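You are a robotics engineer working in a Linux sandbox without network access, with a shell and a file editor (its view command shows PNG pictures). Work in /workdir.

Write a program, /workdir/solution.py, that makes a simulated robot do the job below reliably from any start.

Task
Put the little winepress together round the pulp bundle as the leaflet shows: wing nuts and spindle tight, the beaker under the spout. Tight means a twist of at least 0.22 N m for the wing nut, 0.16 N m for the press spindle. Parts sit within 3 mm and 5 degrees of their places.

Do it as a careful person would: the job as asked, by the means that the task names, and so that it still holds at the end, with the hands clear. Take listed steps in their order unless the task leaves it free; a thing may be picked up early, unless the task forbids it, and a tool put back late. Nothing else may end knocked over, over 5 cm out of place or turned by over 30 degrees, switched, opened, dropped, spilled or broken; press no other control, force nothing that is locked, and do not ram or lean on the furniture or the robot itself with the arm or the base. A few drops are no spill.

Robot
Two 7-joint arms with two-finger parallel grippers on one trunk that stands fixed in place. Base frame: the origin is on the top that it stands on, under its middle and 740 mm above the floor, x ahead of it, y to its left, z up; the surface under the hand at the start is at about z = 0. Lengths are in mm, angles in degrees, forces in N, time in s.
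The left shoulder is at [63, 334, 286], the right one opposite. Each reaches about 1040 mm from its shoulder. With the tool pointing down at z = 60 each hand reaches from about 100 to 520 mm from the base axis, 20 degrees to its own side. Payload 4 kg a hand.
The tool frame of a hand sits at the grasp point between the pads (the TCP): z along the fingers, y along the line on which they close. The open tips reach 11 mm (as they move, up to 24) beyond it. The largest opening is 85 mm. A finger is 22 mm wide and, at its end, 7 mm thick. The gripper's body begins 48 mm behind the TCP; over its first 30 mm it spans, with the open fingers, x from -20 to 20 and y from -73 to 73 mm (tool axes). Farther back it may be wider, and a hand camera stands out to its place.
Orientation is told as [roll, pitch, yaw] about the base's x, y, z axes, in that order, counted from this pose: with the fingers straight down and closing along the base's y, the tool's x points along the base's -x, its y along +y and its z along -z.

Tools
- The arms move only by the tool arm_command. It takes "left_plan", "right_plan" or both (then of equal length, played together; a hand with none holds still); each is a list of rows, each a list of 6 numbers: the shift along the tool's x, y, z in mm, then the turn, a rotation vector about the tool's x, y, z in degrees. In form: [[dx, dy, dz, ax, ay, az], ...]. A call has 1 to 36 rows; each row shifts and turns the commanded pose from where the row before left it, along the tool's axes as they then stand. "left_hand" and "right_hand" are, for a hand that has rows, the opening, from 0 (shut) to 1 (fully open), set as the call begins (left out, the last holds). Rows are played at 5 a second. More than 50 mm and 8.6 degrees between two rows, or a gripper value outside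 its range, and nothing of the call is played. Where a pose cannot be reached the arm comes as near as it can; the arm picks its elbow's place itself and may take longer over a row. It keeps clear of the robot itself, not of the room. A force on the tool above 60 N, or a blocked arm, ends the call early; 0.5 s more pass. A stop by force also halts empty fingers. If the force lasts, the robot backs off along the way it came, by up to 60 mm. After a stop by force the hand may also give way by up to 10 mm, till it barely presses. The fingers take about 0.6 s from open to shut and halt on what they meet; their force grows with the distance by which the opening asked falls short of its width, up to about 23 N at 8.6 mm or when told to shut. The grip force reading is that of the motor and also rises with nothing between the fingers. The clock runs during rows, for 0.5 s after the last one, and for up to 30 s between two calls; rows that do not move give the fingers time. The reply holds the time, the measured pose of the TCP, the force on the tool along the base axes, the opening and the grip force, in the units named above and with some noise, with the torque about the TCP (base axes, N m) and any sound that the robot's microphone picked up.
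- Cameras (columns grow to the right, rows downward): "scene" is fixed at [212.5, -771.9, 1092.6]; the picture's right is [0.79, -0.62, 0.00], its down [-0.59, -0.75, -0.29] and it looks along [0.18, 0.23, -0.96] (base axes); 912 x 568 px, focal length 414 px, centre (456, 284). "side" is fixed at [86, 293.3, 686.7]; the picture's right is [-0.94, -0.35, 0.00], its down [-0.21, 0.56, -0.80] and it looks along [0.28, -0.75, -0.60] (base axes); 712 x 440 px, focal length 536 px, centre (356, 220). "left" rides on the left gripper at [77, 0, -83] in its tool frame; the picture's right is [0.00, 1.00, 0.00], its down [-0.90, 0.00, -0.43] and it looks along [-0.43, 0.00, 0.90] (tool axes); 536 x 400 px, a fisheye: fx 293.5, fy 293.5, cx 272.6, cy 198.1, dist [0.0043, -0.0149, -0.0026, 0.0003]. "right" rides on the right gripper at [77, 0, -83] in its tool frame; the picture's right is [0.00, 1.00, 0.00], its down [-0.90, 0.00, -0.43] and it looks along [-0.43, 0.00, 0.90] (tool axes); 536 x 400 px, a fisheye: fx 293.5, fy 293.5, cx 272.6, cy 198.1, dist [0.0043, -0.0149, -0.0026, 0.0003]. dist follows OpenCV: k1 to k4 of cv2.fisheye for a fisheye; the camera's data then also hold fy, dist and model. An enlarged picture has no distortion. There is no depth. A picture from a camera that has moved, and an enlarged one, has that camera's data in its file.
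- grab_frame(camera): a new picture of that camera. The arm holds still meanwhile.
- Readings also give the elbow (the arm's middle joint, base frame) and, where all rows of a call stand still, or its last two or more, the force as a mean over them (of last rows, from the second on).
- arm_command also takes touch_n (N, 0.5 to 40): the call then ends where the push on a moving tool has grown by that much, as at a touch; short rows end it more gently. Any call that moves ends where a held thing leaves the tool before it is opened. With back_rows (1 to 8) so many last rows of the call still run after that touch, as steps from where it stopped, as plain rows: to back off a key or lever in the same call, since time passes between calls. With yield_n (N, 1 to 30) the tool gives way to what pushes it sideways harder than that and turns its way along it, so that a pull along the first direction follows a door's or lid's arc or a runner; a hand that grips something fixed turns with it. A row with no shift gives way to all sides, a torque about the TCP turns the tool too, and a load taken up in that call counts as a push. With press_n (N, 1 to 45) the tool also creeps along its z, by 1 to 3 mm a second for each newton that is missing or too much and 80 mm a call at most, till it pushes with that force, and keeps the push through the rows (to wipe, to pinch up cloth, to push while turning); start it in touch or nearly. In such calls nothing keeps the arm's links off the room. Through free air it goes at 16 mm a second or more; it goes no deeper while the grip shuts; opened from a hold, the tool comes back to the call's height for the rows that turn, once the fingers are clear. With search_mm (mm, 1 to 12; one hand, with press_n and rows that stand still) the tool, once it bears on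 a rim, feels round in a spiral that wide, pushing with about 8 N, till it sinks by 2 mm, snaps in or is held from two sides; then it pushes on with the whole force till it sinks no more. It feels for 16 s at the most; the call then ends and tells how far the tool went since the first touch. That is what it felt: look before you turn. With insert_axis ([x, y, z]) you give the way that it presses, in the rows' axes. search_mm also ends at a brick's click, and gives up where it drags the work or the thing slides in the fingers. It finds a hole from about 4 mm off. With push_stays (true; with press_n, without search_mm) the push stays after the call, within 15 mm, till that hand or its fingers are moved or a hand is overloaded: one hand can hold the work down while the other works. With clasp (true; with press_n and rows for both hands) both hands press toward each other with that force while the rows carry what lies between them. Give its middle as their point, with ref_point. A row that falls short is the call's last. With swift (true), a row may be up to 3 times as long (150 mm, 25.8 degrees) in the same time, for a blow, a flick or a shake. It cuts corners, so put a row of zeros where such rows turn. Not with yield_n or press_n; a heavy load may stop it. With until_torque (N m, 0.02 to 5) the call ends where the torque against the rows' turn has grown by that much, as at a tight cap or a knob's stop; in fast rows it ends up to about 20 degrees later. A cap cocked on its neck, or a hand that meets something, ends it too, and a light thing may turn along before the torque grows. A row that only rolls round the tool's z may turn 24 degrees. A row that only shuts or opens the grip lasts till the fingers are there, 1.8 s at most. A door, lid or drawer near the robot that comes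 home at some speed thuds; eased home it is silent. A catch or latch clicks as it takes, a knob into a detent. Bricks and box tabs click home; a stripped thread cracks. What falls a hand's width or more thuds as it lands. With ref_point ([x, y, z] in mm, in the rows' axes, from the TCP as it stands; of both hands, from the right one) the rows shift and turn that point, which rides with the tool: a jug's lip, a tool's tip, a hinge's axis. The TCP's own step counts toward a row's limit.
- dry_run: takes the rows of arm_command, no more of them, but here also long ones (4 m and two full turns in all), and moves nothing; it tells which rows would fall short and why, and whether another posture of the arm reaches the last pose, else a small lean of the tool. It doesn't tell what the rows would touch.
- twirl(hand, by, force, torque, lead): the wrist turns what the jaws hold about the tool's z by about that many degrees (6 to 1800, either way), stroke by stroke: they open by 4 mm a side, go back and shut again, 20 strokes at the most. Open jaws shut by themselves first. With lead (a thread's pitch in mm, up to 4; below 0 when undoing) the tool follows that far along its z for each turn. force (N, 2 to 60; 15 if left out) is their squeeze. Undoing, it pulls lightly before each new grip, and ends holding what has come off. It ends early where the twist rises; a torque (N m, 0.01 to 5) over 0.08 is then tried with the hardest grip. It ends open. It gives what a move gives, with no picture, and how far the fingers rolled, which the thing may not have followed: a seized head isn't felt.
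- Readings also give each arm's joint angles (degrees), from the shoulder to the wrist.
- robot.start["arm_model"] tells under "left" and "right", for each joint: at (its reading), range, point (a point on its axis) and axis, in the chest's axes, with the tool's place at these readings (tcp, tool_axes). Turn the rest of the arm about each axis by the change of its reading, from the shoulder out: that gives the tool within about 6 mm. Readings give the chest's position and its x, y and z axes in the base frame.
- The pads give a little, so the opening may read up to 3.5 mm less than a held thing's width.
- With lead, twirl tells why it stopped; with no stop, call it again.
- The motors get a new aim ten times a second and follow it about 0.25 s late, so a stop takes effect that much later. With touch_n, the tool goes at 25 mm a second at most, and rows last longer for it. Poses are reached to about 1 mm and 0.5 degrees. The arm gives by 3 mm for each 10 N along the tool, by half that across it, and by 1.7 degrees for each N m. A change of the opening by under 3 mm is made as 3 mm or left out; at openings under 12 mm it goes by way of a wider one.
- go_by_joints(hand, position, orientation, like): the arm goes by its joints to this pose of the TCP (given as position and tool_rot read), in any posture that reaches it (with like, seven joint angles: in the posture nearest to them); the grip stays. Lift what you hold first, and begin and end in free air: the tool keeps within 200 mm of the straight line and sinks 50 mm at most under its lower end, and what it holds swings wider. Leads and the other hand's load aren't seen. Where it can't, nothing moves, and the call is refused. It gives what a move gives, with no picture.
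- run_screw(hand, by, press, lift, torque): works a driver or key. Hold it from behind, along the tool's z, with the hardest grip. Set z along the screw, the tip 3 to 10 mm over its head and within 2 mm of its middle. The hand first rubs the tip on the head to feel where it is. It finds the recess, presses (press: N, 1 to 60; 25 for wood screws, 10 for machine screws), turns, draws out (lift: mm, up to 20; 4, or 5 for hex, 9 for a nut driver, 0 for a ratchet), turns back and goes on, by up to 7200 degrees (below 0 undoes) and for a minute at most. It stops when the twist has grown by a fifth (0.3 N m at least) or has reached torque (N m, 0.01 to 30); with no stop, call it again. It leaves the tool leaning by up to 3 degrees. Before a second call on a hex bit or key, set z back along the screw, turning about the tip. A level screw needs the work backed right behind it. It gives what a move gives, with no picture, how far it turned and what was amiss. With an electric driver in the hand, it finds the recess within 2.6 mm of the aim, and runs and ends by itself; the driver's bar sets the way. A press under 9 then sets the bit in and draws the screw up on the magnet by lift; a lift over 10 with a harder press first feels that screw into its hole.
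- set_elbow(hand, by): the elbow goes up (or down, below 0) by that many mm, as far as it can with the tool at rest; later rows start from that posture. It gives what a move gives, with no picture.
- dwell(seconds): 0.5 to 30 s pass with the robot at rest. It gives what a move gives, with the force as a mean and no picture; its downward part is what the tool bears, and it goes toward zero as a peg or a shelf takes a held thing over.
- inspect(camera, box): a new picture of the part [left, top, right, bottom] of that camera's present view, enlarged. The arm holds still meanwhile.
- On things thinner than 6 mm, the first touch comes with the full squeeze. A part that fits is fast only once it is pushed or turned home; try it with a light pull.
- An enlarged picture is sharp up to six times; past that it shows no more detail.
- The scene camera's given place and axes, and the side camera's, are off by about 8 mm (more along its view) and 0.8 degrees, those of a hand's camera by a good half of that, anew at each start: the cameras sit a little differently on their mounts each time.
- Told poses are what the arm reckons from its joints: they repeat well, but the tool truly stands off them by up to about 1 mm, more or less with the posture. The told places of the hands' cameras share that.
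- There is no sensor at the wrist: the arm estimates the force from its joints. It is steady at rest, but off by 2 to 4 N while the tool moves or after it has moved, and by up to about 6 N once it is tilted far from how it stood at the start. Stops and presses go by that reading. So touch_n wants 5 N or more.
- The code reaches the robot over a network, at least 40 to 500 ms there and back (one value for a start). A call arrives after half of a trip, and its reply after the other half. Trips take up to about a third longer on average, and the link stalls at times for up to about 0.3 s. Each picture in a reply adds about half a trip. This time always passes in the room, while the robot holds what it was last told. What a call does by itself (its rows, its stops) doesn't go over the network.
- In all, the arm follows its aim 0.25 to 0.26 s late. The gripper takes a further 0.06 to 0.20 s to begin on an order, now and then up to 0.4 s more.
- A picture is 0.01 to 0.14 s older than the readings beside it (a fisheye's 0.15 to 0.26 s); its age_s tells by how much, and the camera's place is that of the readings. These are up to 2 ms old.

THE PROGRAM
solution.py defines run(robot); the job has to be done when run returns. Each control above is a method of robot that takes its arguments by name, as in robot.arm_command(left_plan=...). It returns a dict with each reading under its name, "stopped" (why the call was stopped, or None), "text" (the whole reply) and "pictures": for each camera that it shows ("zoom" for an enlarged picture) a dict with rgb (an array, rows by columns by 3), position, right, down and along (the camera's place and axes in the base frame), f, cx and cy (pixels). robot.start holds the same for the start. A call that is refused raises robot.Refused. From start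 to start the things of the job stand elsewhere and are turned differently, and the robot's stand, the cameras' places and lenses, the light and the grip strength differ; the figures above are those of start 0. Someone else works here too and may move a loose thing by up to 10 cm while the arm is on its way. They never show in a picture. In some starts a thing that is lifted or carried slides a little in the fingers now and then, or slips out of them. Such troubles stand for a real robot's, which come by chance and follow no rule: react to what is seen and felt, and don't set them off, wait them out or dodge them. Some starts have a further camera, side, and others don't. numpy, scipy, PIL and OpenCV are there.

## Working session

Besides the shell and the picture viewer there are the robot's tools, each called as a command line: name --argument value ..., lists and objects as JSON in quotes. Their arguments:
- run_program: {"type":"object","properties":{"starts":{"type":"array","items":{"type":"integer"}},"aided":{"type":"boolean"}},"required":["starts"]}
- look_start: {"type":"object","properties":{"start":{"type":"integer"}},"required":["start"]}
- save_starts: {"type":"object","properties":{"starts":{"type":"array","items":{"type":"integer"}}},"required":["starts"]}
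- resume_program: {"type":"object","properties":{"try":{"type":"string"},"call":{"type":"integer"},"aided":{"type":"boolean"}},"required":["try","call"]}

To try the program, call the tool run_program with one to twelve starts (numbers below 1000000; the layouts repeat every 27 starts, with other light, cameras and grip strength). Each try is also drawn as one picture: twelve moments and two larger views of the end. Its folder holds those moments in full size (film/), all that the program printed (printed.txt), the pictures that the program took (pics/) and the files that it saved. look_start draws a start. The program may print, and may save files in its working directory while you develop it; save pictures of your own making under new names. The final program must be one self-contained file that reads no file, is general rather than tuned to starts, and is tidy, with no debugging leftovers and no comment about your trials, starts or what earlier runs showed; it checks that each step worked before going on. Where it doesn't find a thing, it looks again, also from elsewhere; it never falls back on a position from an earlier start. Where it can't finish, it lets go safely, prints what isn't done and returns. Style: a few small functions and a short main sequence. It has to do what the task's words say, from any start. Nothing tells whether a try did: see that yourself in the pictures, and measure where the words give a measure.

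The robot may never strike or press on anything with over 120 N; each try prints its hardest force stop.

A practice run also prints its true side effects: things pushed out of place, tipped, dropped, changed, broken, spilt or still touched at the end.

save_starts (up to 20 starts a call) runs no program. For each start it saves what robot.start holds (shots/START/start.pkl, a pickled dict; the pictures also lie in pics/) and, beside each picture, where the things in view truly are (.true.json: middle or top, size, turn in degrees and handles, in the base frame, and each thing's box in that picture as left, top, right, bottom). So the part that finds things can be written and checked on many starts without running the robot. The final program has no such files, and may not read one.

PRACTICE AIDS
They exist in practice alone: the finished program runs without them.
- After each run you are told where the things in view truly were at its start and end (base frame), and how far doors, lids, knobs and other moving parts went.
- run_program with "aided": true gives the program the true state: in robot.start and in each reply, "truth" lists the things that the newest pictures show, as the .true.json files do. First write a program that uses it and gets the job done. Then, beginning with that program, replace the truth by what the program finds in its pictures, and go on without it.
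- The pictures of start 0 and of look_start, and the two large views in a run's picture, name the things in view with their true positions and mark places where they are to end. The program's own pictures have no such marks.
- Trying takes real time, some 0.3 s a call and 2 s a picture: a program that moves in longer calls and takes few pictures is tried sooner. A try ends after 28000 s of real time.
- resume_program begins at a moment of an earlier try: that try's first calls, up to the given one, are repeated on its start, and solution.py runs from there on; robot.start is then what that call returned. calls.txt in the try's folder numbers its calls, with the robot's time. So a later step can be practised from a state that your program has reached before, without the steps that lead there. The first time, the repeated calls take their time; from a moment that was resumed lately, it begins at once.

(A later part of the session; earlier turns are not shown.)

run_program --starts '[160,187,214,177,178,179,180,181,182,184,185,186]'

```text
start 160: the program ran to its end; ended at 1366 s after 729 calls; force stops 0; side effects: none; picture: runs/050_start160/film.png
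truly, at the start (base frame, mm): winepress base middle [380.0, -326.0, 101.0], turned 0.0 degrees; oak stave middle [89.0, -63.0, 52.0], turned -80.0 degrees; oak stave middle [99.0, -114.0, 52.0], turned -80.0 degrees; oak stave middle [108.0, -165.0, 52.0], turned -80.0 degrees; oak stave middle [137.0, -54.0, 52.0], turned -80.0 degrees; oak stave middle [146.0, -105.0, 52.0], turned -80.0 degrees; oak stave middle [155.0, -156.0, 52.0], turned -80.0 degrees; oak stave middle [184.0, -45.0, 52.0], turned -80.0 degrees; oak stave middle [193.0, -97.0, 52.0], turned -80.0 degrees; oak stave middle [202.0, -148.0, 52.0], turned -80.0 degrees; tied pulp bundle middle [196.0, -543.0, 34.0], turned -120.0 degrees; steel hoop middle [364.0, -26.0, 10.0], turned -74.0 degrees; wooden follower middle [257.0, -712.0, 22.0], turned 98.0 degrees; crossbeam middle [438.0, -622.0, 9.0], turned -90.0 degrees; juice beaker middle [542.0, -541.0, 19.0], turned 159.0 degrees; wing nut middle [136.0, -429.0, 10.0], turned -8.0 degrees
truly, at the end (base frame, mm): winepress base middle [386.0, -326.0, 101.0], turned 0.0 degrees; oak stave middle [334.0, -329.0, 105.0], turned 121.0 degrees; oak stave middle [348.0, -254.0, 105.0], turned -140.0 degrees; oak stave middle [365.0, -354.0, 105.0], turned 160.0 degrees; oak stave middle [327.0, -288.0, 105.0], turned -100.0 degrees; oak stave middle [424.0, -254.0, 105.0], turned 140.0 degrees; oak stave middle [386.0, -240.0, 105.0], turned 180.0 degrees; oak stave middle [445.0, -289.0, 105.0], turned -80.0 degrees; oak stave middle [437.0, -329.0, 105.0], turned 60.0 degrees; oak stave middle [405.0, -355.0, 105.0], turned -160.0 degrees; tied pulp bundle middle [385.0, -299.0, 106.0], turned -91.0 degrees; steel hoop middle [386.0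, -297.0, 146.0], turned -165.0 degrees; wooden follower middle [385.0, -299.0, 136.0], turned 83.0 degrees; crossbeam middle [386.0, -299.0, 181.0], turned -1.0 degrees; juice beaker middle [384.0, -414.0, 23.0], turned 85.0 degrees; wing nut middle [511.0, -300.0, 201.0], turned 147.0 degrees
The winepress is together.

start 187: the program ran to its end; ended at 1177 s after 581 calls; force stops 0; side effects: none; picture: runs/050_start187/film.png
truly, at the start (base frame, mm): winepress base middle [380.0, -326.0, 101.0], turned 0.0 degrees; oak stave middle [89.0, -63.0, 52.0], turned -80.0 degrees; oak stave middle [99.0, -114.0, 52.0], turned -80.0 degrees; oak stave middle [108.0, -165.0, 52.0], turned -80.0 degrees; oak stave middle [137.0, -54.0, 52.0], turned -80.0 degrees; oak stave middle [146.0, -105.0, 52.0], turned -80.0 degrees; oak stave middle [155.0, -156.0, 52.0], turned -80.0 degrees; oak stave middle [184.0, -45.0, 52.0], turned -80.0 degrees; oak stave middle [193.0, -97.0, 52.0], turned -80.0 degrees; oak stave middle [202.0, -148.0, 52.0], turned -80.0 degrees; tied pulp bundle middle [196.0, -543.0, 34.0], turned -120.0 degrees; steel hoop middle [364.0, -26.0, 10.0], turned -74.0 degrees; wooden follower middle [257.0, -712.0, 22.0], turned 98.0 degrees; crossbeam middle [438.0, -622.0, 9.0], turned -90.0 degrees; juice beaker middle [542.0, -541.0, 19.0], turned 159.0 degrees; wing nut middle [136.0, -429.0, 10.0], turned -8.0 degrees
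truly, at the end (base frame, mm): winepress base middle [380.0, -327.0, 101.0], turned 0.0 degrees; oak stave middle [432.0, -329.0, 105.0], turned -120.0 degrees; oak stave middle [342.0, -253.0, 105.0], turned -140.0 degrees; oak stave middle [360.0, -355.0, 105.0], turned 160.0 degrees; oak stave middle [322.0, -289.0, 105.0], turned -100.0 degrees; oak stave middle [419.0, -254.0, 105.0], turned 140.0 degrees; oak stave middle [380.0, -240.0, 105.0], turned 180.0 degrees; oak stave middle [439.0, -289.0, 105.0], turned -80.0 degrees; oak stave middle [329.0, -329.0, 105.0], turned 120.0 degrees; oak stave middle [401.0, -355.0, 105.0], turned -160.0 degrees; tied pulp bundle middle [379.0, -300.0, 106.0], turned -90.0 degrees; steel hoop middle [380.0, -300.0, 146.0], turned -167.0 degrees; wooden follower middle [382.0, -299.0, 136.0], turned 83.0 degrees; crossbeam middle [380.0, -299.0, 181.0], turned 0.0 degrees; juice beaker middle [380.0, -414.0, 23.0], turned 99.0 degrees; wing nut middle [505.0, -300.0, 201.0], turned 158.0 degrees
The winepress is together.

start 214: the program ran to its end; ended at 976 s after 630 calls; force stops 0; side effects: none; picture: runs/050_start214/film.png
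truly, at the start (base frame, mm): winepress base middle [380.0, -326.0, 101.0], turned 0.0 degrees; oak stave middle [89.0, -63.0, 52.0], turned -80.0 degrees; oak stave middle [99.0, -114.0, 52.0], turned -80.0 degrees; oak stave middle [108.0, -165.0, 52.0], turned -80.0 degrees; oak stave middle [137.0, -54.0, 52.0], turned -80.0 degrees; oak stave middle [146.0, -105.0, 52.0], turned -80.0 degrees; oak stave middle [155.0, -156.0, 52.0], turned -80.0 degrees; oak stave middle [184.0, -45.0, 52.0], turned -80.0 degrees; oak stave middle [193.0, -97.0, 52.0], turned -80.0 degrees; oak stave middle [202.0, -148.0, 52.0], turned -80.0 degrees; tied pulp bundle middle [196.0, -543.0, 34.0], turned -120.0 degrees; steel hoop middle [364.0, -26.0, 10.0], turned -74.0 degrees; wooden follower middle [257.0, -712.0, 22.0], turned 98.0 degrees; crossbeam middle [438.0, -622.0, 9.0], turned -90.0 degrees; juice beaker middle [542.0, -541.0, 19.0], turned 159.0 degrees; wing nut middle [136.0, -429.0, 10.0], turned -8.0 degrees
truly, at the end (base frame, mm): winepress base middle [379.0, -326.0, 101.0], turned 0.0 degrees; oak stave middle [327.0, -328.0, 105.0], turned 120.0 degrees; oak stave middle [399.0, -354.0, 105.0], turned -160.0 degrees; oak stave middle [359.0, -354.0, 105.0], turned 160.0 degrees; oak stave middle [320.0, -288.0, 105.0], turned -100.0 degrees; oak stave middle [418.0, -253.0, 105.0], turned 140.0 degrees; oak stave middle [379.0, -240.0, 105.0], turned 180.0 degrees; oak stave middle [437.0, -288.0, 105.0], turned -80.0 degrees; oak stave middle [430.0, -328.0, 105.0], turned 60.0 degrees; oak stave middle [341.0, -253.0, 105.0], turned -140.0 degrees; tied pulp bundle middle [378.0, -298.0, 106.0], turned -91.0 degrees; steel hoop middle [379.0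, -297.0, 146.0], turned -149.0 degrees; wooden follower middle [379.0, -298.0, 136.0], turned 83.0 degrees; crossbeam middle [380.0, -299.0, 181.0], turned 0.0 degrees; juice beaker middle [542.0, -541.0, 19.0], turned 159.0 degrees; wing nut middle [504.0, -299.0, 209.0], turned -180.0 degrees
Stopped: dev cap on searches. Not done: wing nuts, tightening the wing nuts, spindle, tightening the spindle, beaker

start 177: the program ran to its end; ended at 1172 s after 598 calls; force stops 0; side effects: none; picture: runs/050_start177/film.png
truly, at the start (base frame, mm): winepress base middle [385.0, -522.0, 101.0], turned -89.0 degrees; oak stave middle [223.0, -169.0, 52.0], turned -102.0 degrees; oak stave middle [212.0, -220.0, 52.0], turned -102.0 degrees; oak stave middle [202.0, -271.0, 52.0], turned -102.0 degrees; oak stave middle [270.0, -179.0, 52.0], turned -102.0 degrees; oak stave middle [259.0, -230.0, 52.0], turned -102.0 degrees; oak stave middle [249.0, -281.0, 52.0], turned -102.0 degrees; oak stave middle [317.0, -189.0, 52.0], turned -102.0 degrees; oak stave middle [306.0, -240.0, 52.0], turned -102.0 degrees; oak stave middle [296.0, -291.0, 52.0], turned -102.0 degrees; tied pulp bundle middle [329.0, -746.0, 32.0], turned -63.0 degrees; steel hoop middle [454.0, -256.0, 10.0], turned 14.0 degrees; wooden follower middle [226.0, -910.0, 22.0], turned 61.0 degrees; crossbeam middle [436.0, -840.0, 9.0], turned -87.0 degrees; juice beaker middle [169.0, -425.0, 19.0], turned -151.0 degrees; wing nut middle [524.0, -752.0, 10.0], turned -41.0 degrees
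truly, at the end (base frame, mm): winepress base middle [384.0, -522.0, 101.0], turned -89.0 degrees; oak stave middle [356.0, -543.0, 105.0], turned 110.0 degrees; oak stave middle [457.0, -483.0, 105.0], turned 131.0 degrees; oak stave middle [421.0, -463.0, 105.0], turned 171.0 degrees; oak stave middle [471.0, -522.0, 105.0], turned 90.0 degrees; oak stave middle [382.0, -574.0, 105.0], turned 151.0 degrees; oak stave middle [422.0, -580.0, 105.0], turned -170.0 degrees; oak stave middle [458.0, -560.0, 105.0], turned 51.0 degrees; oak stave middle [355.0, -502.0, 105.0], turned -109.0 degrees; oak stave middle [381.0, -471.0, 105.0], turned 31.0 degrees; tied pulp bundle middle [412.0, -523.0, 106.0], turned -137.0 degrees; steel hoop middle [412.0, -522.0, 146.0], turned -76.0 degrees; wooden follower middle [412.0, -523.0, 136.0], turned 75.0 degrees; crossbeam middle [412.0, -523.0, 181.0], turned -89.0 degrees; juice beaker middle [295.0, -523.0, 23.0], turned 89.0 degrees; wing nut middle [410.0, -397.0, 201.0], turned 138.0 degrees
The winepress is together.

start 178: the program ran to its end; ended at 1189 s after 634 calls; force stops 0; side effects: none; picture: runs/050_start178/film.png
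truly, at the start (base frame, mm): winepress base middle [354.0, -290.0, 101.0], turned -89.0 degrees; oak stave middle [130.0, 1.0, 52.0], turned -77.0 degrees; oak stave middle [141.0, -49.0, 52.0], turned -77.0 degrees; oak stave middle [153.0, -100.0, 52.0], turned -77.0 degrees; oak stave middle [176.0, 12.0, 52.0], turned -77.0 degrees; oak stave middle [188.0, -39.0, 52.0], turned -77.0 degrees; oak stave middle [200.0, -89.0, 52.0], turned -77.0 degrees; oak stave middle [223.0, 23.0, 52.0], turned -77.0 degrees; oak stave middle [235.0, -28.0, 52.0], turned -77.0 degrees; oak stave middle [247.0, -78.0, 52.0], turned -77.0 degrees; tied pulp bundle middle [203.0, -590.0, 31.0], turned 10.0 degrees; steel hoop middle [450.0, 75.0, 10.0], turned 6.0 degrees; wooden follower middle [200.0, -750.0, 22.0], turned -38.0 degrees; crossbeam middle [445.0, -625.0, 9.0], turned -90.0 degrees; juice beaker middle [163.0, -344.0, 19.0], turned -151.0 degrees; wing nut middle [510.0, -546.0, 10.0], turned -124.0 degrees
truly, at the end (base frame, mm): winepress base middle [354.0, -290.0, 101.0], turned -89.0 degrees; oak stave middle [325.0, -311.0, 105.0], turned 111.0 degrees; oak stave middle [427.0, -328.0, 105.0], turned -129.0 degrees; oak stave middle [350.0, -239.0, 105.0], turned -149.0 degrees; oak stave middle [392.0, -349.0, 105.0], turned -169.0 degrees; oak stave middle [426.0, -251.0, 105.0], turned 131.0 degrees; oak stave middle [352.0, -342.0, 105.0], turned 151.0 degrees; oak stave middle [391.0, -231.0, 105.0], turned 171.0 degrees; oak stave middle [440.0, -289.0, 105.0], turned 91.0 degrees; oak stave middle [325.0, -270.0, 105.0], turned -109.0 degrees; tied pulp bundle middle [383.0, -291.0, 106.0], turned -35.0 degrees; steel hoop middle [382.0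, -290.0, 146.0], turned 35.0 degrees; wooden follower middle [382.0, -291.0, 136.0], turned -52.0 degrees; crossbeam middle [381.0, -289.0, 181.0], turned 91.0 degrees; juice beaker middle [264.0, -291.0, 23.0], turned 14.0 degrees; wing nut middle [379.0, -165.0, 201.0], turned -177.0 degrees
The winepress is together.

start 179: the program ran to its end; ended at 1240 s after 684 calls; force stops 0; side effects: none; picture: runs/050_start179/film.png
truly, at the start (base frame, mm): winepress base middle [345.0, -449.0, 101.0], turned -94.0 degrees; oak stave middle [132.0, -148.0, 52.0], turned -77.0 degrees; oak stave middle [144.0, -199.0, 52.0], turned -77.0 degrees; oak stave middle [155.0, -250.0, 52.0], turned -77.0 degrees; oak stave middle [179.0, -138.0, 52.0], turned -77.0 degrees; oak stave middle [190.0, -188.0, 52.0], turned -77.0 degrees; oak stave middle [202.0, -239.0, 52.0], turned -77.0 degrees; oak stave middle [225.0, -127.0, 52.0], turned -77.0 degrees; oak stave middle [237.0, -177.0, 52.0], turned -77.0 degrees; oak stave middle [249.0, -228.0, 52.0], turned -77.0 degrees; tied pulp bundle middle [96.0, -503.0, 28.0], turned 131.0 degrees; steel hoop middle [404.0, -149.0, 10.0], turned -97.0 degrees; wooden follower middle [42.0, -675.0, 22.0], turned -123.0 degrees; crossbeam middle [598.0, -715.0, 9.0], turned 99.0 degrees; juice beaker middle [121.0, -871.0, 19.0], turned 160.0 degrees; wing nut middle [493.0, -677.0, 10.0], turned 116.0 degrees
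truly, at the end (base frame, mm): winepress base middle [345.0, -449.0, 101.0], turned -94.0 degrees; oak stave middle [346.0, -398.0, 105.0], turned -154.0 degrees; oak stave middle [377.0, -510.0, 105.0], turned -174.0 degrees; oak stave middle [386.0, -393.0, 105.0], turned 166.0 degrees; oak stave middle [315.0, -468.0, 105.0], turned 106.0 degrees; oak stave middle [338.0, -500.0, 105.0], turned 146.0 degrees; oak stave middle [420.0, -416.0, 105.0], turned 126.0 degrees; oak stave middle [318.0, -427.0, 105.0], turned 66.0 degrees; oak stave middle [431.0, -455.0, 105.0], turned -94.0 degrees; oak stave middle [414.0, -492.0, 105.0], turned -134.0 degrees; tied pulp bundle middle [370.0, -451.0, 106.0], turned 172.0 degrees; steel hoop middle [371.0, -451.0, 146.0], turned -163.0 degrees; wooden follower middle [370.0, -452.0, 136.0], turned -82.0 degrees; crossbeam middle [372.0, -451.0, 181.0], turned 86.0 degrees; juice beaker middle [256.0, -443.0, 23.0], turned 83.0 degrees; wing nut middle [363.0, -576.0, 201.0], turned 121.0 degrees
The winepress is together.

start 180: the program ran to its end; ended at 1332 s after 604 calls; force stops 0; side effects: none; picture: runs/050_start180/film.png
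truly, at the start (base frame, mm): winepress base middle [375.0, -521.0, 101.0], turned -100.0 degrees; oak stave middle [168.0, -197.0, 52.0], turned -89.0 degrees; oak stave middle [169.0, -249.0, 52.0], turned -89.0 degrees; oak stave middle [170.0, -301.0, 52.0], turned -89.0 degrees; oak stave middle [216.0, -196.0, 52.0], turned -89.0 degrees; oak stave middle [217.0, -248.0, 52.0], turned -89.0 degrees; oak stave middle [218.0, -300.0, 52.0], turned -89.0 degrees; oak stave middle [264.0, -195.0, 52.0], turned -89.0 degrees; oak stave middle [265.0, -247.0, 52.0], turned -89.0 degrees; oak stave middle [266.0, -299.0, 52.0], turned -89.0 degrees; tied pulp bundle middle [250.0, -762.0, 34.0], turned -91.0 degrees; steel hoop middle [439.0, -237.0, 10.0], turned -169.0 degrees; wooden follower middle [85.0, -860.0, 22.0], turned -107.0 degrees; crossbeam middle [515.0, -727.0, 9.0], turned -5.0 degrees; juice beaker middle [140.0, -465.0, 19.0], turned 129.0 degrees; wing nut middle [165.0, -562.0, 10.0], turned -47.0 degrees
truly, at the end (base frame, mm): winepress base middle [374.0, -521.0, 101.0], turned -100.0 degrees; oak stave middle [400.0, -585.0, 105.0], turned 180.0 degrees; oak stave middle [422.0, -469.0, 105.0], turned 160.0 degrees; oak stave middle [349.0, -496.0, 105.0], turned 60.0 degrees; oak stave middle [362.0, -571.0, 105.0], turned 139.0 degrees; oak stave middle [452.0, -496.0, 105.0], turned 119.0 degrees; oak stave middle [439.0, -571.0, 105.0], turned -140.0 degrees; oak stave middle [342.0, -535.0, 105.0], turned 99.0 degrees; oak stave middle [381.0, -469.0, 105.0], turned -160.0 degrees; oak stave middle [459.0, -536.0, 105.0], turned 79.0 degrees; tied pulp bundle middle [401.0, -524.0, 106.0], turned -161.0 degrees; steel hoop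 middle [402.0, -525.0, 146.0], turned -122.0 degrees; wooden follower middle [401.0, -525.0, 136.0], turned -102.0 degrees; crossbeam middle [401.0, -526.0, 181.0], turned -100.0 degrees; juice beaker middle [286.0, -504.0, 23.0], turned 47.0 degrees; wing nut middle [423.0, -402.0, 201.0], turned -36.0 degrees
The winepress is together.

start 181: the program ran to its end; ended at 1260 s after 632 calls; force stops 0; side effects: none; picture: runs/050_start181/film.png
truly, at the start (base frame, mm): winepress base middle [366.0, -514.0, 101.0], turned -89.0 degrees; oak stave middle [192.0, -171.0, 52.0], turned -107.0 degrees; oak stave middle [177.0, -220.0, 52.0], turned -107.0 degrees; oak stave middle [161.0, -270.0, 52.0], turned -107.0 degrees; oak stave middle [238.0, -185.0, 52.0], turned -107.0 degrees; oak stave middle [223.0, -235.0, 52.0], turned -107.0 degrees; oak stave middle [207.0, -284.0, 52.0], turned -107.0 degrees; oak stave middle [284.0, -200.0, 52.0], turned -107.0 degrees; oak stave middle [268.0, -249.0, 52.0], turned -107.0 degrees; oak stave middle [253.0, -299.0, 52.0], turned -107.0 degrees; tied pulp bundle middle [111.0, -526.0, 28.0], turned -140.0 degrees; steel hoop middle [438.0, -201.0, 10.0], turned -11.0 degrees; wooden follower middle [257.0, -902.0, 22.0], turned -91.0 degrees; crossbeam middle [440.0, -836.0, 9.0], turned -92.0 degrees; juice beaker middle [173.0, -663.0, 19.0], turned 96.0 degrees; wing nut middle [96.0, -843.0, 10.0], turned 19.0 degrees
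truly, at the end (base frame, mm): winepress base middle [366.0, -515.0, 101.0], turned -89.0 degrees; oak stave middle [362.0, -464.0, 105.0], turned -149.0 degrees; oak stave middle [404.0, -573.0, 105.0], turned -169.0 degrees; oak stave middle [403.0, -456.0, 105.0], turned 171.0 degrees; oak stave middle [337.0, -495.0, 105.0], turned 70.0 degrees; oak stave middle [363.0, -567.0, 105.0], turned 151.0 degrees; oak stave middle [438.0, -476.0, 105.0], turned 131.0 degrees; oak stave middle [439.0, -552.0, 105.0], turned 51.0 degrees; oak stave middle [337.0, -536.0, 105.0], turned 110.0 degrees; oak stave middle [452.0, -514.0, 105.0], turned 90.0 degrees; tied pulp bundle middle [393.0, -517.0, 106.0], turned -110.0 degrees; steel hoop middle [394.0, -515.0, 146.0], turned -99.0 degrees; wooden follower middle [394.0, -516.0, 136.0], turned -76.0 degrees; crossbeam middle [392.0, -514.0, 181.0], turned -89.0 degrees; juice beaker middle [278.0, -516.0, 23.0], turned -97.0 degrees; wing nut middle [394.0, -639.0, 201.0], turned 110.0 degrees
The winepress is together.

start 182: the program ran to its end; ended at 1317 s after 697 calls; force stops 0; side effects: none; picture: runs/050_start182/film.png
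truly, at the start (base frame, mm): winepress base middle [376.0, -526.0, 101.0], turned -84.0 degrees; oak stave middle [166.0, -178.0, 52.0], turned -65.0 degrees; oak stave middle [188.0, -226.0, 52.0], turned -65.0 degrees; oak stave middle [210.0, -273.0, 52.0], turned -65.0 degrees; oak stave middle [210.0, -158.0, 52.0], turned -65.0 degrees; oak stave middle [231.0, -206.0, 52.0], turned -65.0 degrees; oak stave middle [253.0, -253.0, 52.0], turned -65.0 degrees; oak stave middle [253.0, -138.0, 52.0], turned -65.0 degrees; oak stave middle [275.0, -186.0, 52.0], turned -65.0 degrees; oak stave middle [297.0, -233.0, 52.0], turned -65.0 degrees; tied pulp bundle middle [303.0, -768.0, 33.0], turned 42.0 degrees; steel hoop middle [446.0, -210.0, 10.0], turned -161.0 degrees; wooden follower middle [169.0, -922.0, 22.0], turned -2.0 degrees; crossbeam middle [547.0, -736.0, 9.0], turned -6.0 degrees; juice beaker middle [124.0, -445.0, 19.0], turned -143.0 degrees; wing nut middle [525.0, -930.0, 10.0], turned 5.0 degrees
truly, at the end (base frame, mm): winepress base middle [376.0, -526.0, 101.0], turned -84.0 degrees; oak stave middle [444.0, -480.0, 105.0], turned 136.0 degrees; oak stave middle [407.0, -464.0, 105.0], turned 176.0 degrees; oak stave middle [345.0, -509.0, 105.0], turned -104.0 degrees; oak stave middle [349.0, -549.0, 105.0], turned 116.0 degrees; oak stave middle [378.0, -578.0, 105.0], turned 155.0 degrees; oak stave middle [419.0, -581.0, 105.0], turned 16.0 degrees; oak stave middle [452.0, -557.0, 105.0], turned 56.0 degrees; oak stave middle [462.0, -517.0, 105.0], turned 96.0 degrees; oak stave middle [368.0, -475.0, 105.0], turned 36.0 degrees; tied pulp bundle middle [402.0, -523.0, 106.0], turned -41.0 degrees; steel hoop middle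 [403.0, -523.0, 146.0], turned 100.0 degrees; wooden follower middle [402.0, -524.0, 136.0], turned 19.0 degrees; crossbeam middle [403.0, -524.0, 181.0], turned -84.0 degrees; juice beaker middle [287.0, -536.0, 23.0], turned 133.0 degrees; wing nut middle [390.0, -399.0, 201.0], turned 146.0 degrees
The winepress is together.

start 184: the program ran to its end; ended at 1256 s after 651 calls; force stops 0; side effects: none; picture: runs/050_start184/film.png
truly, at the start (base frame, mm): winepress base middle [307.0, -520.0, 101.0], turned -92.0 degrees; oak stave middle [149.0, -178.0, 52.0], turned -94.0 degrees; oak stave middle [146.0, -230.0, 52.0], turned -94.0 degrees; oak stave middle [143.0, -282.0, 52.0], turned -94.0 degrees; oak stave middle [197.0, -181.0, 52.0], turned -94.0 degrees; oak stave middle [194.0, -233.0, 52.0], turned -94.0 degrees; oak stave middle [191.0, -285.0, 52.0], turned -94.0 degrees; oak stave middle [245.0, -184.0, 52.0], turned -94.0 degrees; oak stave middle [242.0, -236.0, 52.0], turned -94.0 degrees; oak stave middle [238.0, -288.0, 52.0], turned -94.0 degrees; tied pulp bundle middle [238.0, -748.0, 34.0], turned -77.0 degrees; steel hoop middle [393.0, -227.0, 10.0], turned -74.0 degrees; wooden follower middle [220.0, -910.0, 22.0], turned 52.0 degrees; crossbeam middle [463.0, -829.0, 9.0], turned -94.0 degrees; juice beaker middle [551.0, -634.0, 19.0], turned 18.0 degrees; wing nut middle [97.0, -645.0, 10.0], turned -2.0 degrees
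truly, at the end (base frame, mm): winepress base middle [307.0, -520.0, 101.0], turned -92.0 degrees; oak stave middle [394.0, -524.0, 105.0], turned 88.0 degrees; oak stave middle [346.0, -463.0, 105.0], turned 168.0 degrees; oak stave middle [279.0, -499.0, 105.0], turned -112.0 degrees; oak stave middle [302.0, -572.0, 105.0], turned 148.0 degrees; oak stave middle [342.0, -580.0, 105.0], turned -172.0 degrees; oak stave middle [381.0, -484.0, 105.0], turned 128.0 degrees; oak stave middle [277.0, -539.0, 105.0], turned 108.0 degrees; oak stave middle [306.0, -468.0, 105.0], turned -152.0 degrees; oak stave middle [378.0, -561.0, 105.0], turned -132.0 degrees; tied pulp bundle middle [335.0, -521.0, 106.0], turned -154.0 degrees; steel hoop middle [335.0, -522.0, 146.0], turned -13.0 degrees; wooden follower middle [334.0, -520.0, 136.0], turned 33.0 degrees; crossbeam middle [334.0, -520.0, 181.0], turned -92.0 degrees; juice beaker middle [216.0, -515.0, 23.0], turned 4.0 degrees; wing nut middle [330.0, -646.0, 201.0], turned 105.0 degrees
The winepress is together.

start 185: the program ran to its end; ended at 1259 s after 632 calls; force stops 0; side effects: none; picture: runs/050_start185/film.png
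truly, at the start (base frame, mm): winepress base middle [342.0, -486.0, 101.0], turned -91.0 degrees; oak stave middle [192.0, -192.0, 52.0], turned -83.0 degrees; oak stave middle [199.0, -243.0, 52.0], turned -83.0 degrees; oak stave middle [205.0, -295.0, 52.0], turned -83.0 degrees; oak stave middle [240.0, -185.0, 52.0], turned -83.0 degrees; oak stave middle [246.0, -237.0, 52.0], turned -83.0 degrees; oak stave middle [253.0, -288.0, 52.0], turned -83.0 degrees; oak stave middle [287.0, -179.0, 52.0], turned -83.0 degrees; oak stave middle [294.0, -231.0, 52.0], turned -83.0 degrees; oak stave middle [301.0, -282.0, 52.0], turned -83.0 degrees; tied pulp bundle middle [117.0, -679.0, 28.0], turned 148.0 degrees; steel hoop middle [420.0, -175.0, 10.0], turned -1.0 degrees; wooden follower middle [226.0, -909.0, 22.0], turned -120.0 degrees; crossbeam middle [467.0, -819.0, 9.0], turned -95.0 degrees; juice beaker middle [133.0, -519.0, 19.0], turned -9.0 degrees; wing nut middle [568.0, -678.0, 10.0], turned -103.0 degrees
truly, at the end (base frame, mm): winepress base middle [343.0, -483.0, 101.0], turned -90.0 degrees; oak stave middle [381.0, -541.0, 105.0], turned -170.0 degrees; oak stave middle [416.0, -444.0, 105.0], turned 130.0 degrees; oak stave middle [381.0, -424.0, 105.0], turned 170.0 degrees; oak stave middle [315.0, -503.0, 105.0], turned 110.0 degrees; oak stave middle [340.0, -534.0, 105.0], turned 150.0 degrees; oak stave middle [315.0, -462.0, 105.0], turned 70.0 degrees; oak stave middle [416.0, -521.0, 105.0], turned 50.0 degrees; oak stave middle [430.0, -482.0, 105.0], turned 90.0 degrees; oak stave middle [340.0, -431.0, 105.0], turned 30.0 degrees; tied pulp bundle middle [370.0, -482.0, 106.0], turned 88.0 degrees; steel hoop middle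 [370.0, -482.0, 146.0], turned -74.0 degrees; wooden follower middle [370.0, -482.0, 136.0], turned -121.0 degrees; crossbeam middle [370.0, -484.0, 181.0], turned -90.0 degrees; juice beaker middle [255.0, -483.0, 23.0], turned 6.0 degrees; wing nut middle [370.0, -358.0, 201.0], turned 151.0 degrees
The winepress is together.

start 186: the program ran to its end; ended at 1508 s after 683 calls; force stops 0; side effects: none; picture: runs/050_start186/film.png
truly, at the start (base frame, mm): winepress base middle [363.0, -410.0, 101.0], turned -90.0 degrees; oak stave middle [127.0, -90.0, 52.0], turned -94.0 degrees; oak stave middle [123.0, -142.0, 52.0], turned -94.0 degrees; oak stave middle [119.0, -194.0, 52.0], turned -94.0 degrees; oak stave middle [175.0, -93.0, 52.0], turned -94.0 degrees; oak stave middle [171.0, -145.0, 52.0], turned -94.0 degrees; oak stave middle [167.0, -197.0, 52.0], turned -94.0 degrees; oak stave middle [223.0, -97.0, 52.0], turned -94.0 degrees; oak stave middle [219.0, -149.0, 52.0], turned -94.0 degrees; oak stave middle [215.0, -201.0, 52.0], turned -94.0 degrees; tied pulp bundle middle [92.0, -629.0, 28.0], turned -46.0 degrees; steel hoop middle [418.0, -140.0, 10.0], turned -88.0 degrees; wooden follower middle [111.0, -775.0, 22.0], turned -174.0 degrees; crossbeam middle [554.0, -692.0, 9.0], turned 96.0 degrees; juice beaker middle [137.0, -461.0, 19.0], turned 28.0 degrees; wing nut middle [531.0, -414.0, 10.0], turned -154.0 degrees
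truly, at the end (base frame, mm): winepress base middle [362.0, -411.0, 101.0], turned -90.0 degrees; oak stave middle [434.0, -449.0, 105.0], turned -130.0 degrees; oak stave middle [359.0, -463.0, 105.0], turned 150.0 degrees; oak stave middle [399.0, -352.0, 105.0], turned 170.0 degrees; oak stave middle [448.0, -411.0, 105.0], turned 90.0 degrees; oak stave middle [435.0, -373.0, 105.0], turned 130.0 degrees; oak stave middle [400.0, -470.0, 105.0], turned -170.0 degrees; oak stave middle [333.0, -391.0, 105.0], turned -110.0 degrees; oak stave middle [333.0, -431.0, 105.0], turned 110.0 degrees; oak stave middle [359.0, -359.0, 105.0], turned -150.0 degrees; tied pulp bundle middle [389.0, -411.0, 106.0], turned -90.0 degrees; steel hoop middle [389.0, -411.0, 146.0], turned 167.0 degrees; wooden follower middle [388.0, -412.0, 136.0], turned -160.0 degrees; crossbeam middle [389.0, -410.0, 181.0], turned 90.0 degrees; juice beaker middle [274.0, -410.0, 23.0], turned -18.0 degrees; wing nut middle [389.0, -536.0, 201.0], turned 116.0 degrees
The winepress is together.
```

```bash
cd /workdir; cp -r src src_050; python3 an.py 050 214 | cut -c1-220 | tail -60; grep -h "REFUSED\|UNFOLD\|no way" runs/050_*/log.txt | head -20; ls runs/050_start214
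```

```text
050_start214 
  bundle0@95: L0.3 L0.31 H0.28 H0.36 [4.6 -0.6 0.6 -1.4 -8.5 -0.4] H0.35 put4.1 L0.33 off [-0.9 0.7 0. ] -0.4 1.0
  stave2@217: L0.52 L0.52 H0.56 H0.59 put15.9 FEEL() put-2.7 H0.62 put-0.1 L0.56 off [0.8 0.4 0. ] 1.4 0.8
  hoop0@430: L0.61 L0.63 H0.6 H0.57 put-0.1 L0.6 off [-0.1 1.4 0. ] 0.2 0.4
  follower0@474: L0.62 L0.62 H0.54 H0.56 put0.3 L0.52 off [1.7 0.3 0. ] 0.0 0.1 NUDGE L0.41 off [1.8 0.5 0. ] -0.2 0.2 L0.41 off [-0.1 -0. 0. ] -0.4 0.2 L0.52 off [-0.3 -0.1 0. ] -0.0 0.0
  beam0@509: L0.69 L0.7 H0.72 H0.63 put29.0 FEEL(it sank and bears agai) put-1.0 L0.63 off [0.3 -0.9 0. ] -0.5 0.7
  nut0@572: stop L0.52 L0.53 H0.48 H0.55 put-2.2 L0.57 L0.52 L0.52 H0.51 H0.43 put3.5 FEEL(it sank and bears agai) put-1.4 L0.51 off [-0.7 -1.1 0. ] 0.3 0.4
  END: L0.52 L0.55 H0.52 H0.49 put1.9 FEEL(it sank and bears agai) put-4.7 L0.42 off [3.4 0.8 0. ] -6.6 1.8 <the nut sits badly@603> L0.45 L0.46 {left the tool; the commanded pose is now the measu} SEARCH found[258 -298 
REFUSED it found no way there; nothing moved [ 390.7 -311.3  400.     0.    -0.   109.1] [  3.2   2.3   0.   87.   -0.   90.6 -74.2]
REFUSED it found no way there; nothing moved [ 322.2 -495.4  400.     0.    -0.   121.3] [-32.2  -0.5  -0.   90.   -0.   90.6 -26.4]
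UNFOLD by rows
REFUSED it found no way there; nothing moved [ 383.  -311.8  400.     0.    -0.   105.7] [  3.2   1.3   0.   88.1  -0.   90.6 -77.6]
REFUSED it found no way there; nothing moved [ 322.1 -495.5  400.     0.    -0.   119.2] [-32.3  -0.5  -0.   90.   -0.   90.6 -28.5]
UNFOLD by rows
calls.txt
film
film.png
fit001.jpg
fit002.jpg
fit003.jpg
fit004.jpg
fit005.jpg
fit006.jpg
fit007.jpg
fit008.jpg
fit009.jpg
fit010.jpg
fit011.jpg
fit012.jpg
fit013.jpg
fit014.jpg
fit015.jpg
fit016.jpg
fit017.jpg
fit018.jpg
fit019.jpg
fit020.jpg
fit021.jpg
fit022.jpg
fit023.jpg
fit024.jpg
fit025.jpg
fit026.jpg
fit027.jpg
fit028.jpg
fit029.jpg
fit030.jpg
fit031.jpg
fit032.jpg
fit033.jpg
fit034.jpg
fit035.jpg
fit036.jpg
fit037.jpg
fit038.jpg
fit039.jpg
fit040.jpg
fit041.jpg
fit042.jpg
fit043.jpg
fit044.jpg
fit045.jpg
fit046.jpg
fit047.jpg
fit048.jpg
fit049.jpg
fit050.jpg
fit051.jpg
fit052.jpg
fit053.jpg
fit054.jpg
fit055.jpg
fit056.jpg
fit057.jpg
fit058.jpg
fit059.jpg
fit060.jpg
fit061.jpg
fit062.jpg
fit063.jpg
fit064.jpg
fit065.jpg
fit066.jpg
fit067.jpg
fit068.jpg
fit069.jpg
fit070.jpg
fit071.jpg
fit072.jpg
fit073.jpg
fit074.jpg
fit075.jpg
fit076.jpg
fit077.jpg
fit078.jpg
fit079.jpg
fit080.jpg
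fit081.jpg
fit082.jpg
fit083.jpg
fit084.jpg
fit085.jpg
fit086.jpg
fit087.jpg
fit088.jpg
fit089.jpg
fit090.jpg
fit091.jpg
fit092.jpg
fit093.jpg
fit094.jpg
fit095.jpg
fit096.jpg
fit097.jpg
fit098.jpg
fit099.jpg
fit100.jpg
fit101.jpg
fit102.jpg
fit103.jpg
fit104.jpg
fit105.jpg
fit106.jpg
fit107.jpg
fit108.jpg
fit109.jpg
fit110.jpg
fit111.jpg
fit112.jpg
fit113.jpg
fit114.jpg
fit115.jpg
fit116.jpg
fit117.jpg
fit118.jpg
fit119.jpg
fit120.jpg
fit121.jpg
fit122.jpg
fit123.jpg
fit124.jpg
fit125.jpg
fit126.jpg
fit127.jpg
fit128.jpg
fit129.jpg
fit130.jpg
fit131.jpg
fit132.jpg
fit133.jpg
fit134.jpg
fit135.jpg
fit136.jpg
fit137.jpg
fit138.jpg
fit139.jpg
fit140.jpg
fit141.jpg
fit142.jpg
fit143.jpg
fit144.jpg
fit145.jpg
fit146.jpg
fit147.jpg
fit148.jpg
fit149.jpg
fit150.jpg
fit151.jpg
fit152.jpg
fit153.jpg
fit154.jpg
fit155.jpg
fit156.jpg
fit157.jpg
fit158.jpg
fit159.jpg
fit160.jpg
fit161.jpg
fit162.jpg
fit163.jpg
fit164.jpg
fit165.jpg
fit166.jpg
fit167.jpg
fit168.jpg
fit169.jpg
fit170.jpg
log.txt
pics
printed.txt
solution.py
state_beam0.pkl
state_bundle0.pkl
state_follower0.pkl
state_hoop0.pkl
state_nut0.pkl
state_stave0.pkl
state_stave1.pkl
state_stave2.pkl
state_stave3.pkl
state_stave4.pkl
state_stave5.pkl
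state_stave6.pkl
state_stave7.pkl
state_stave8.pkl
state_survey.pkl
```

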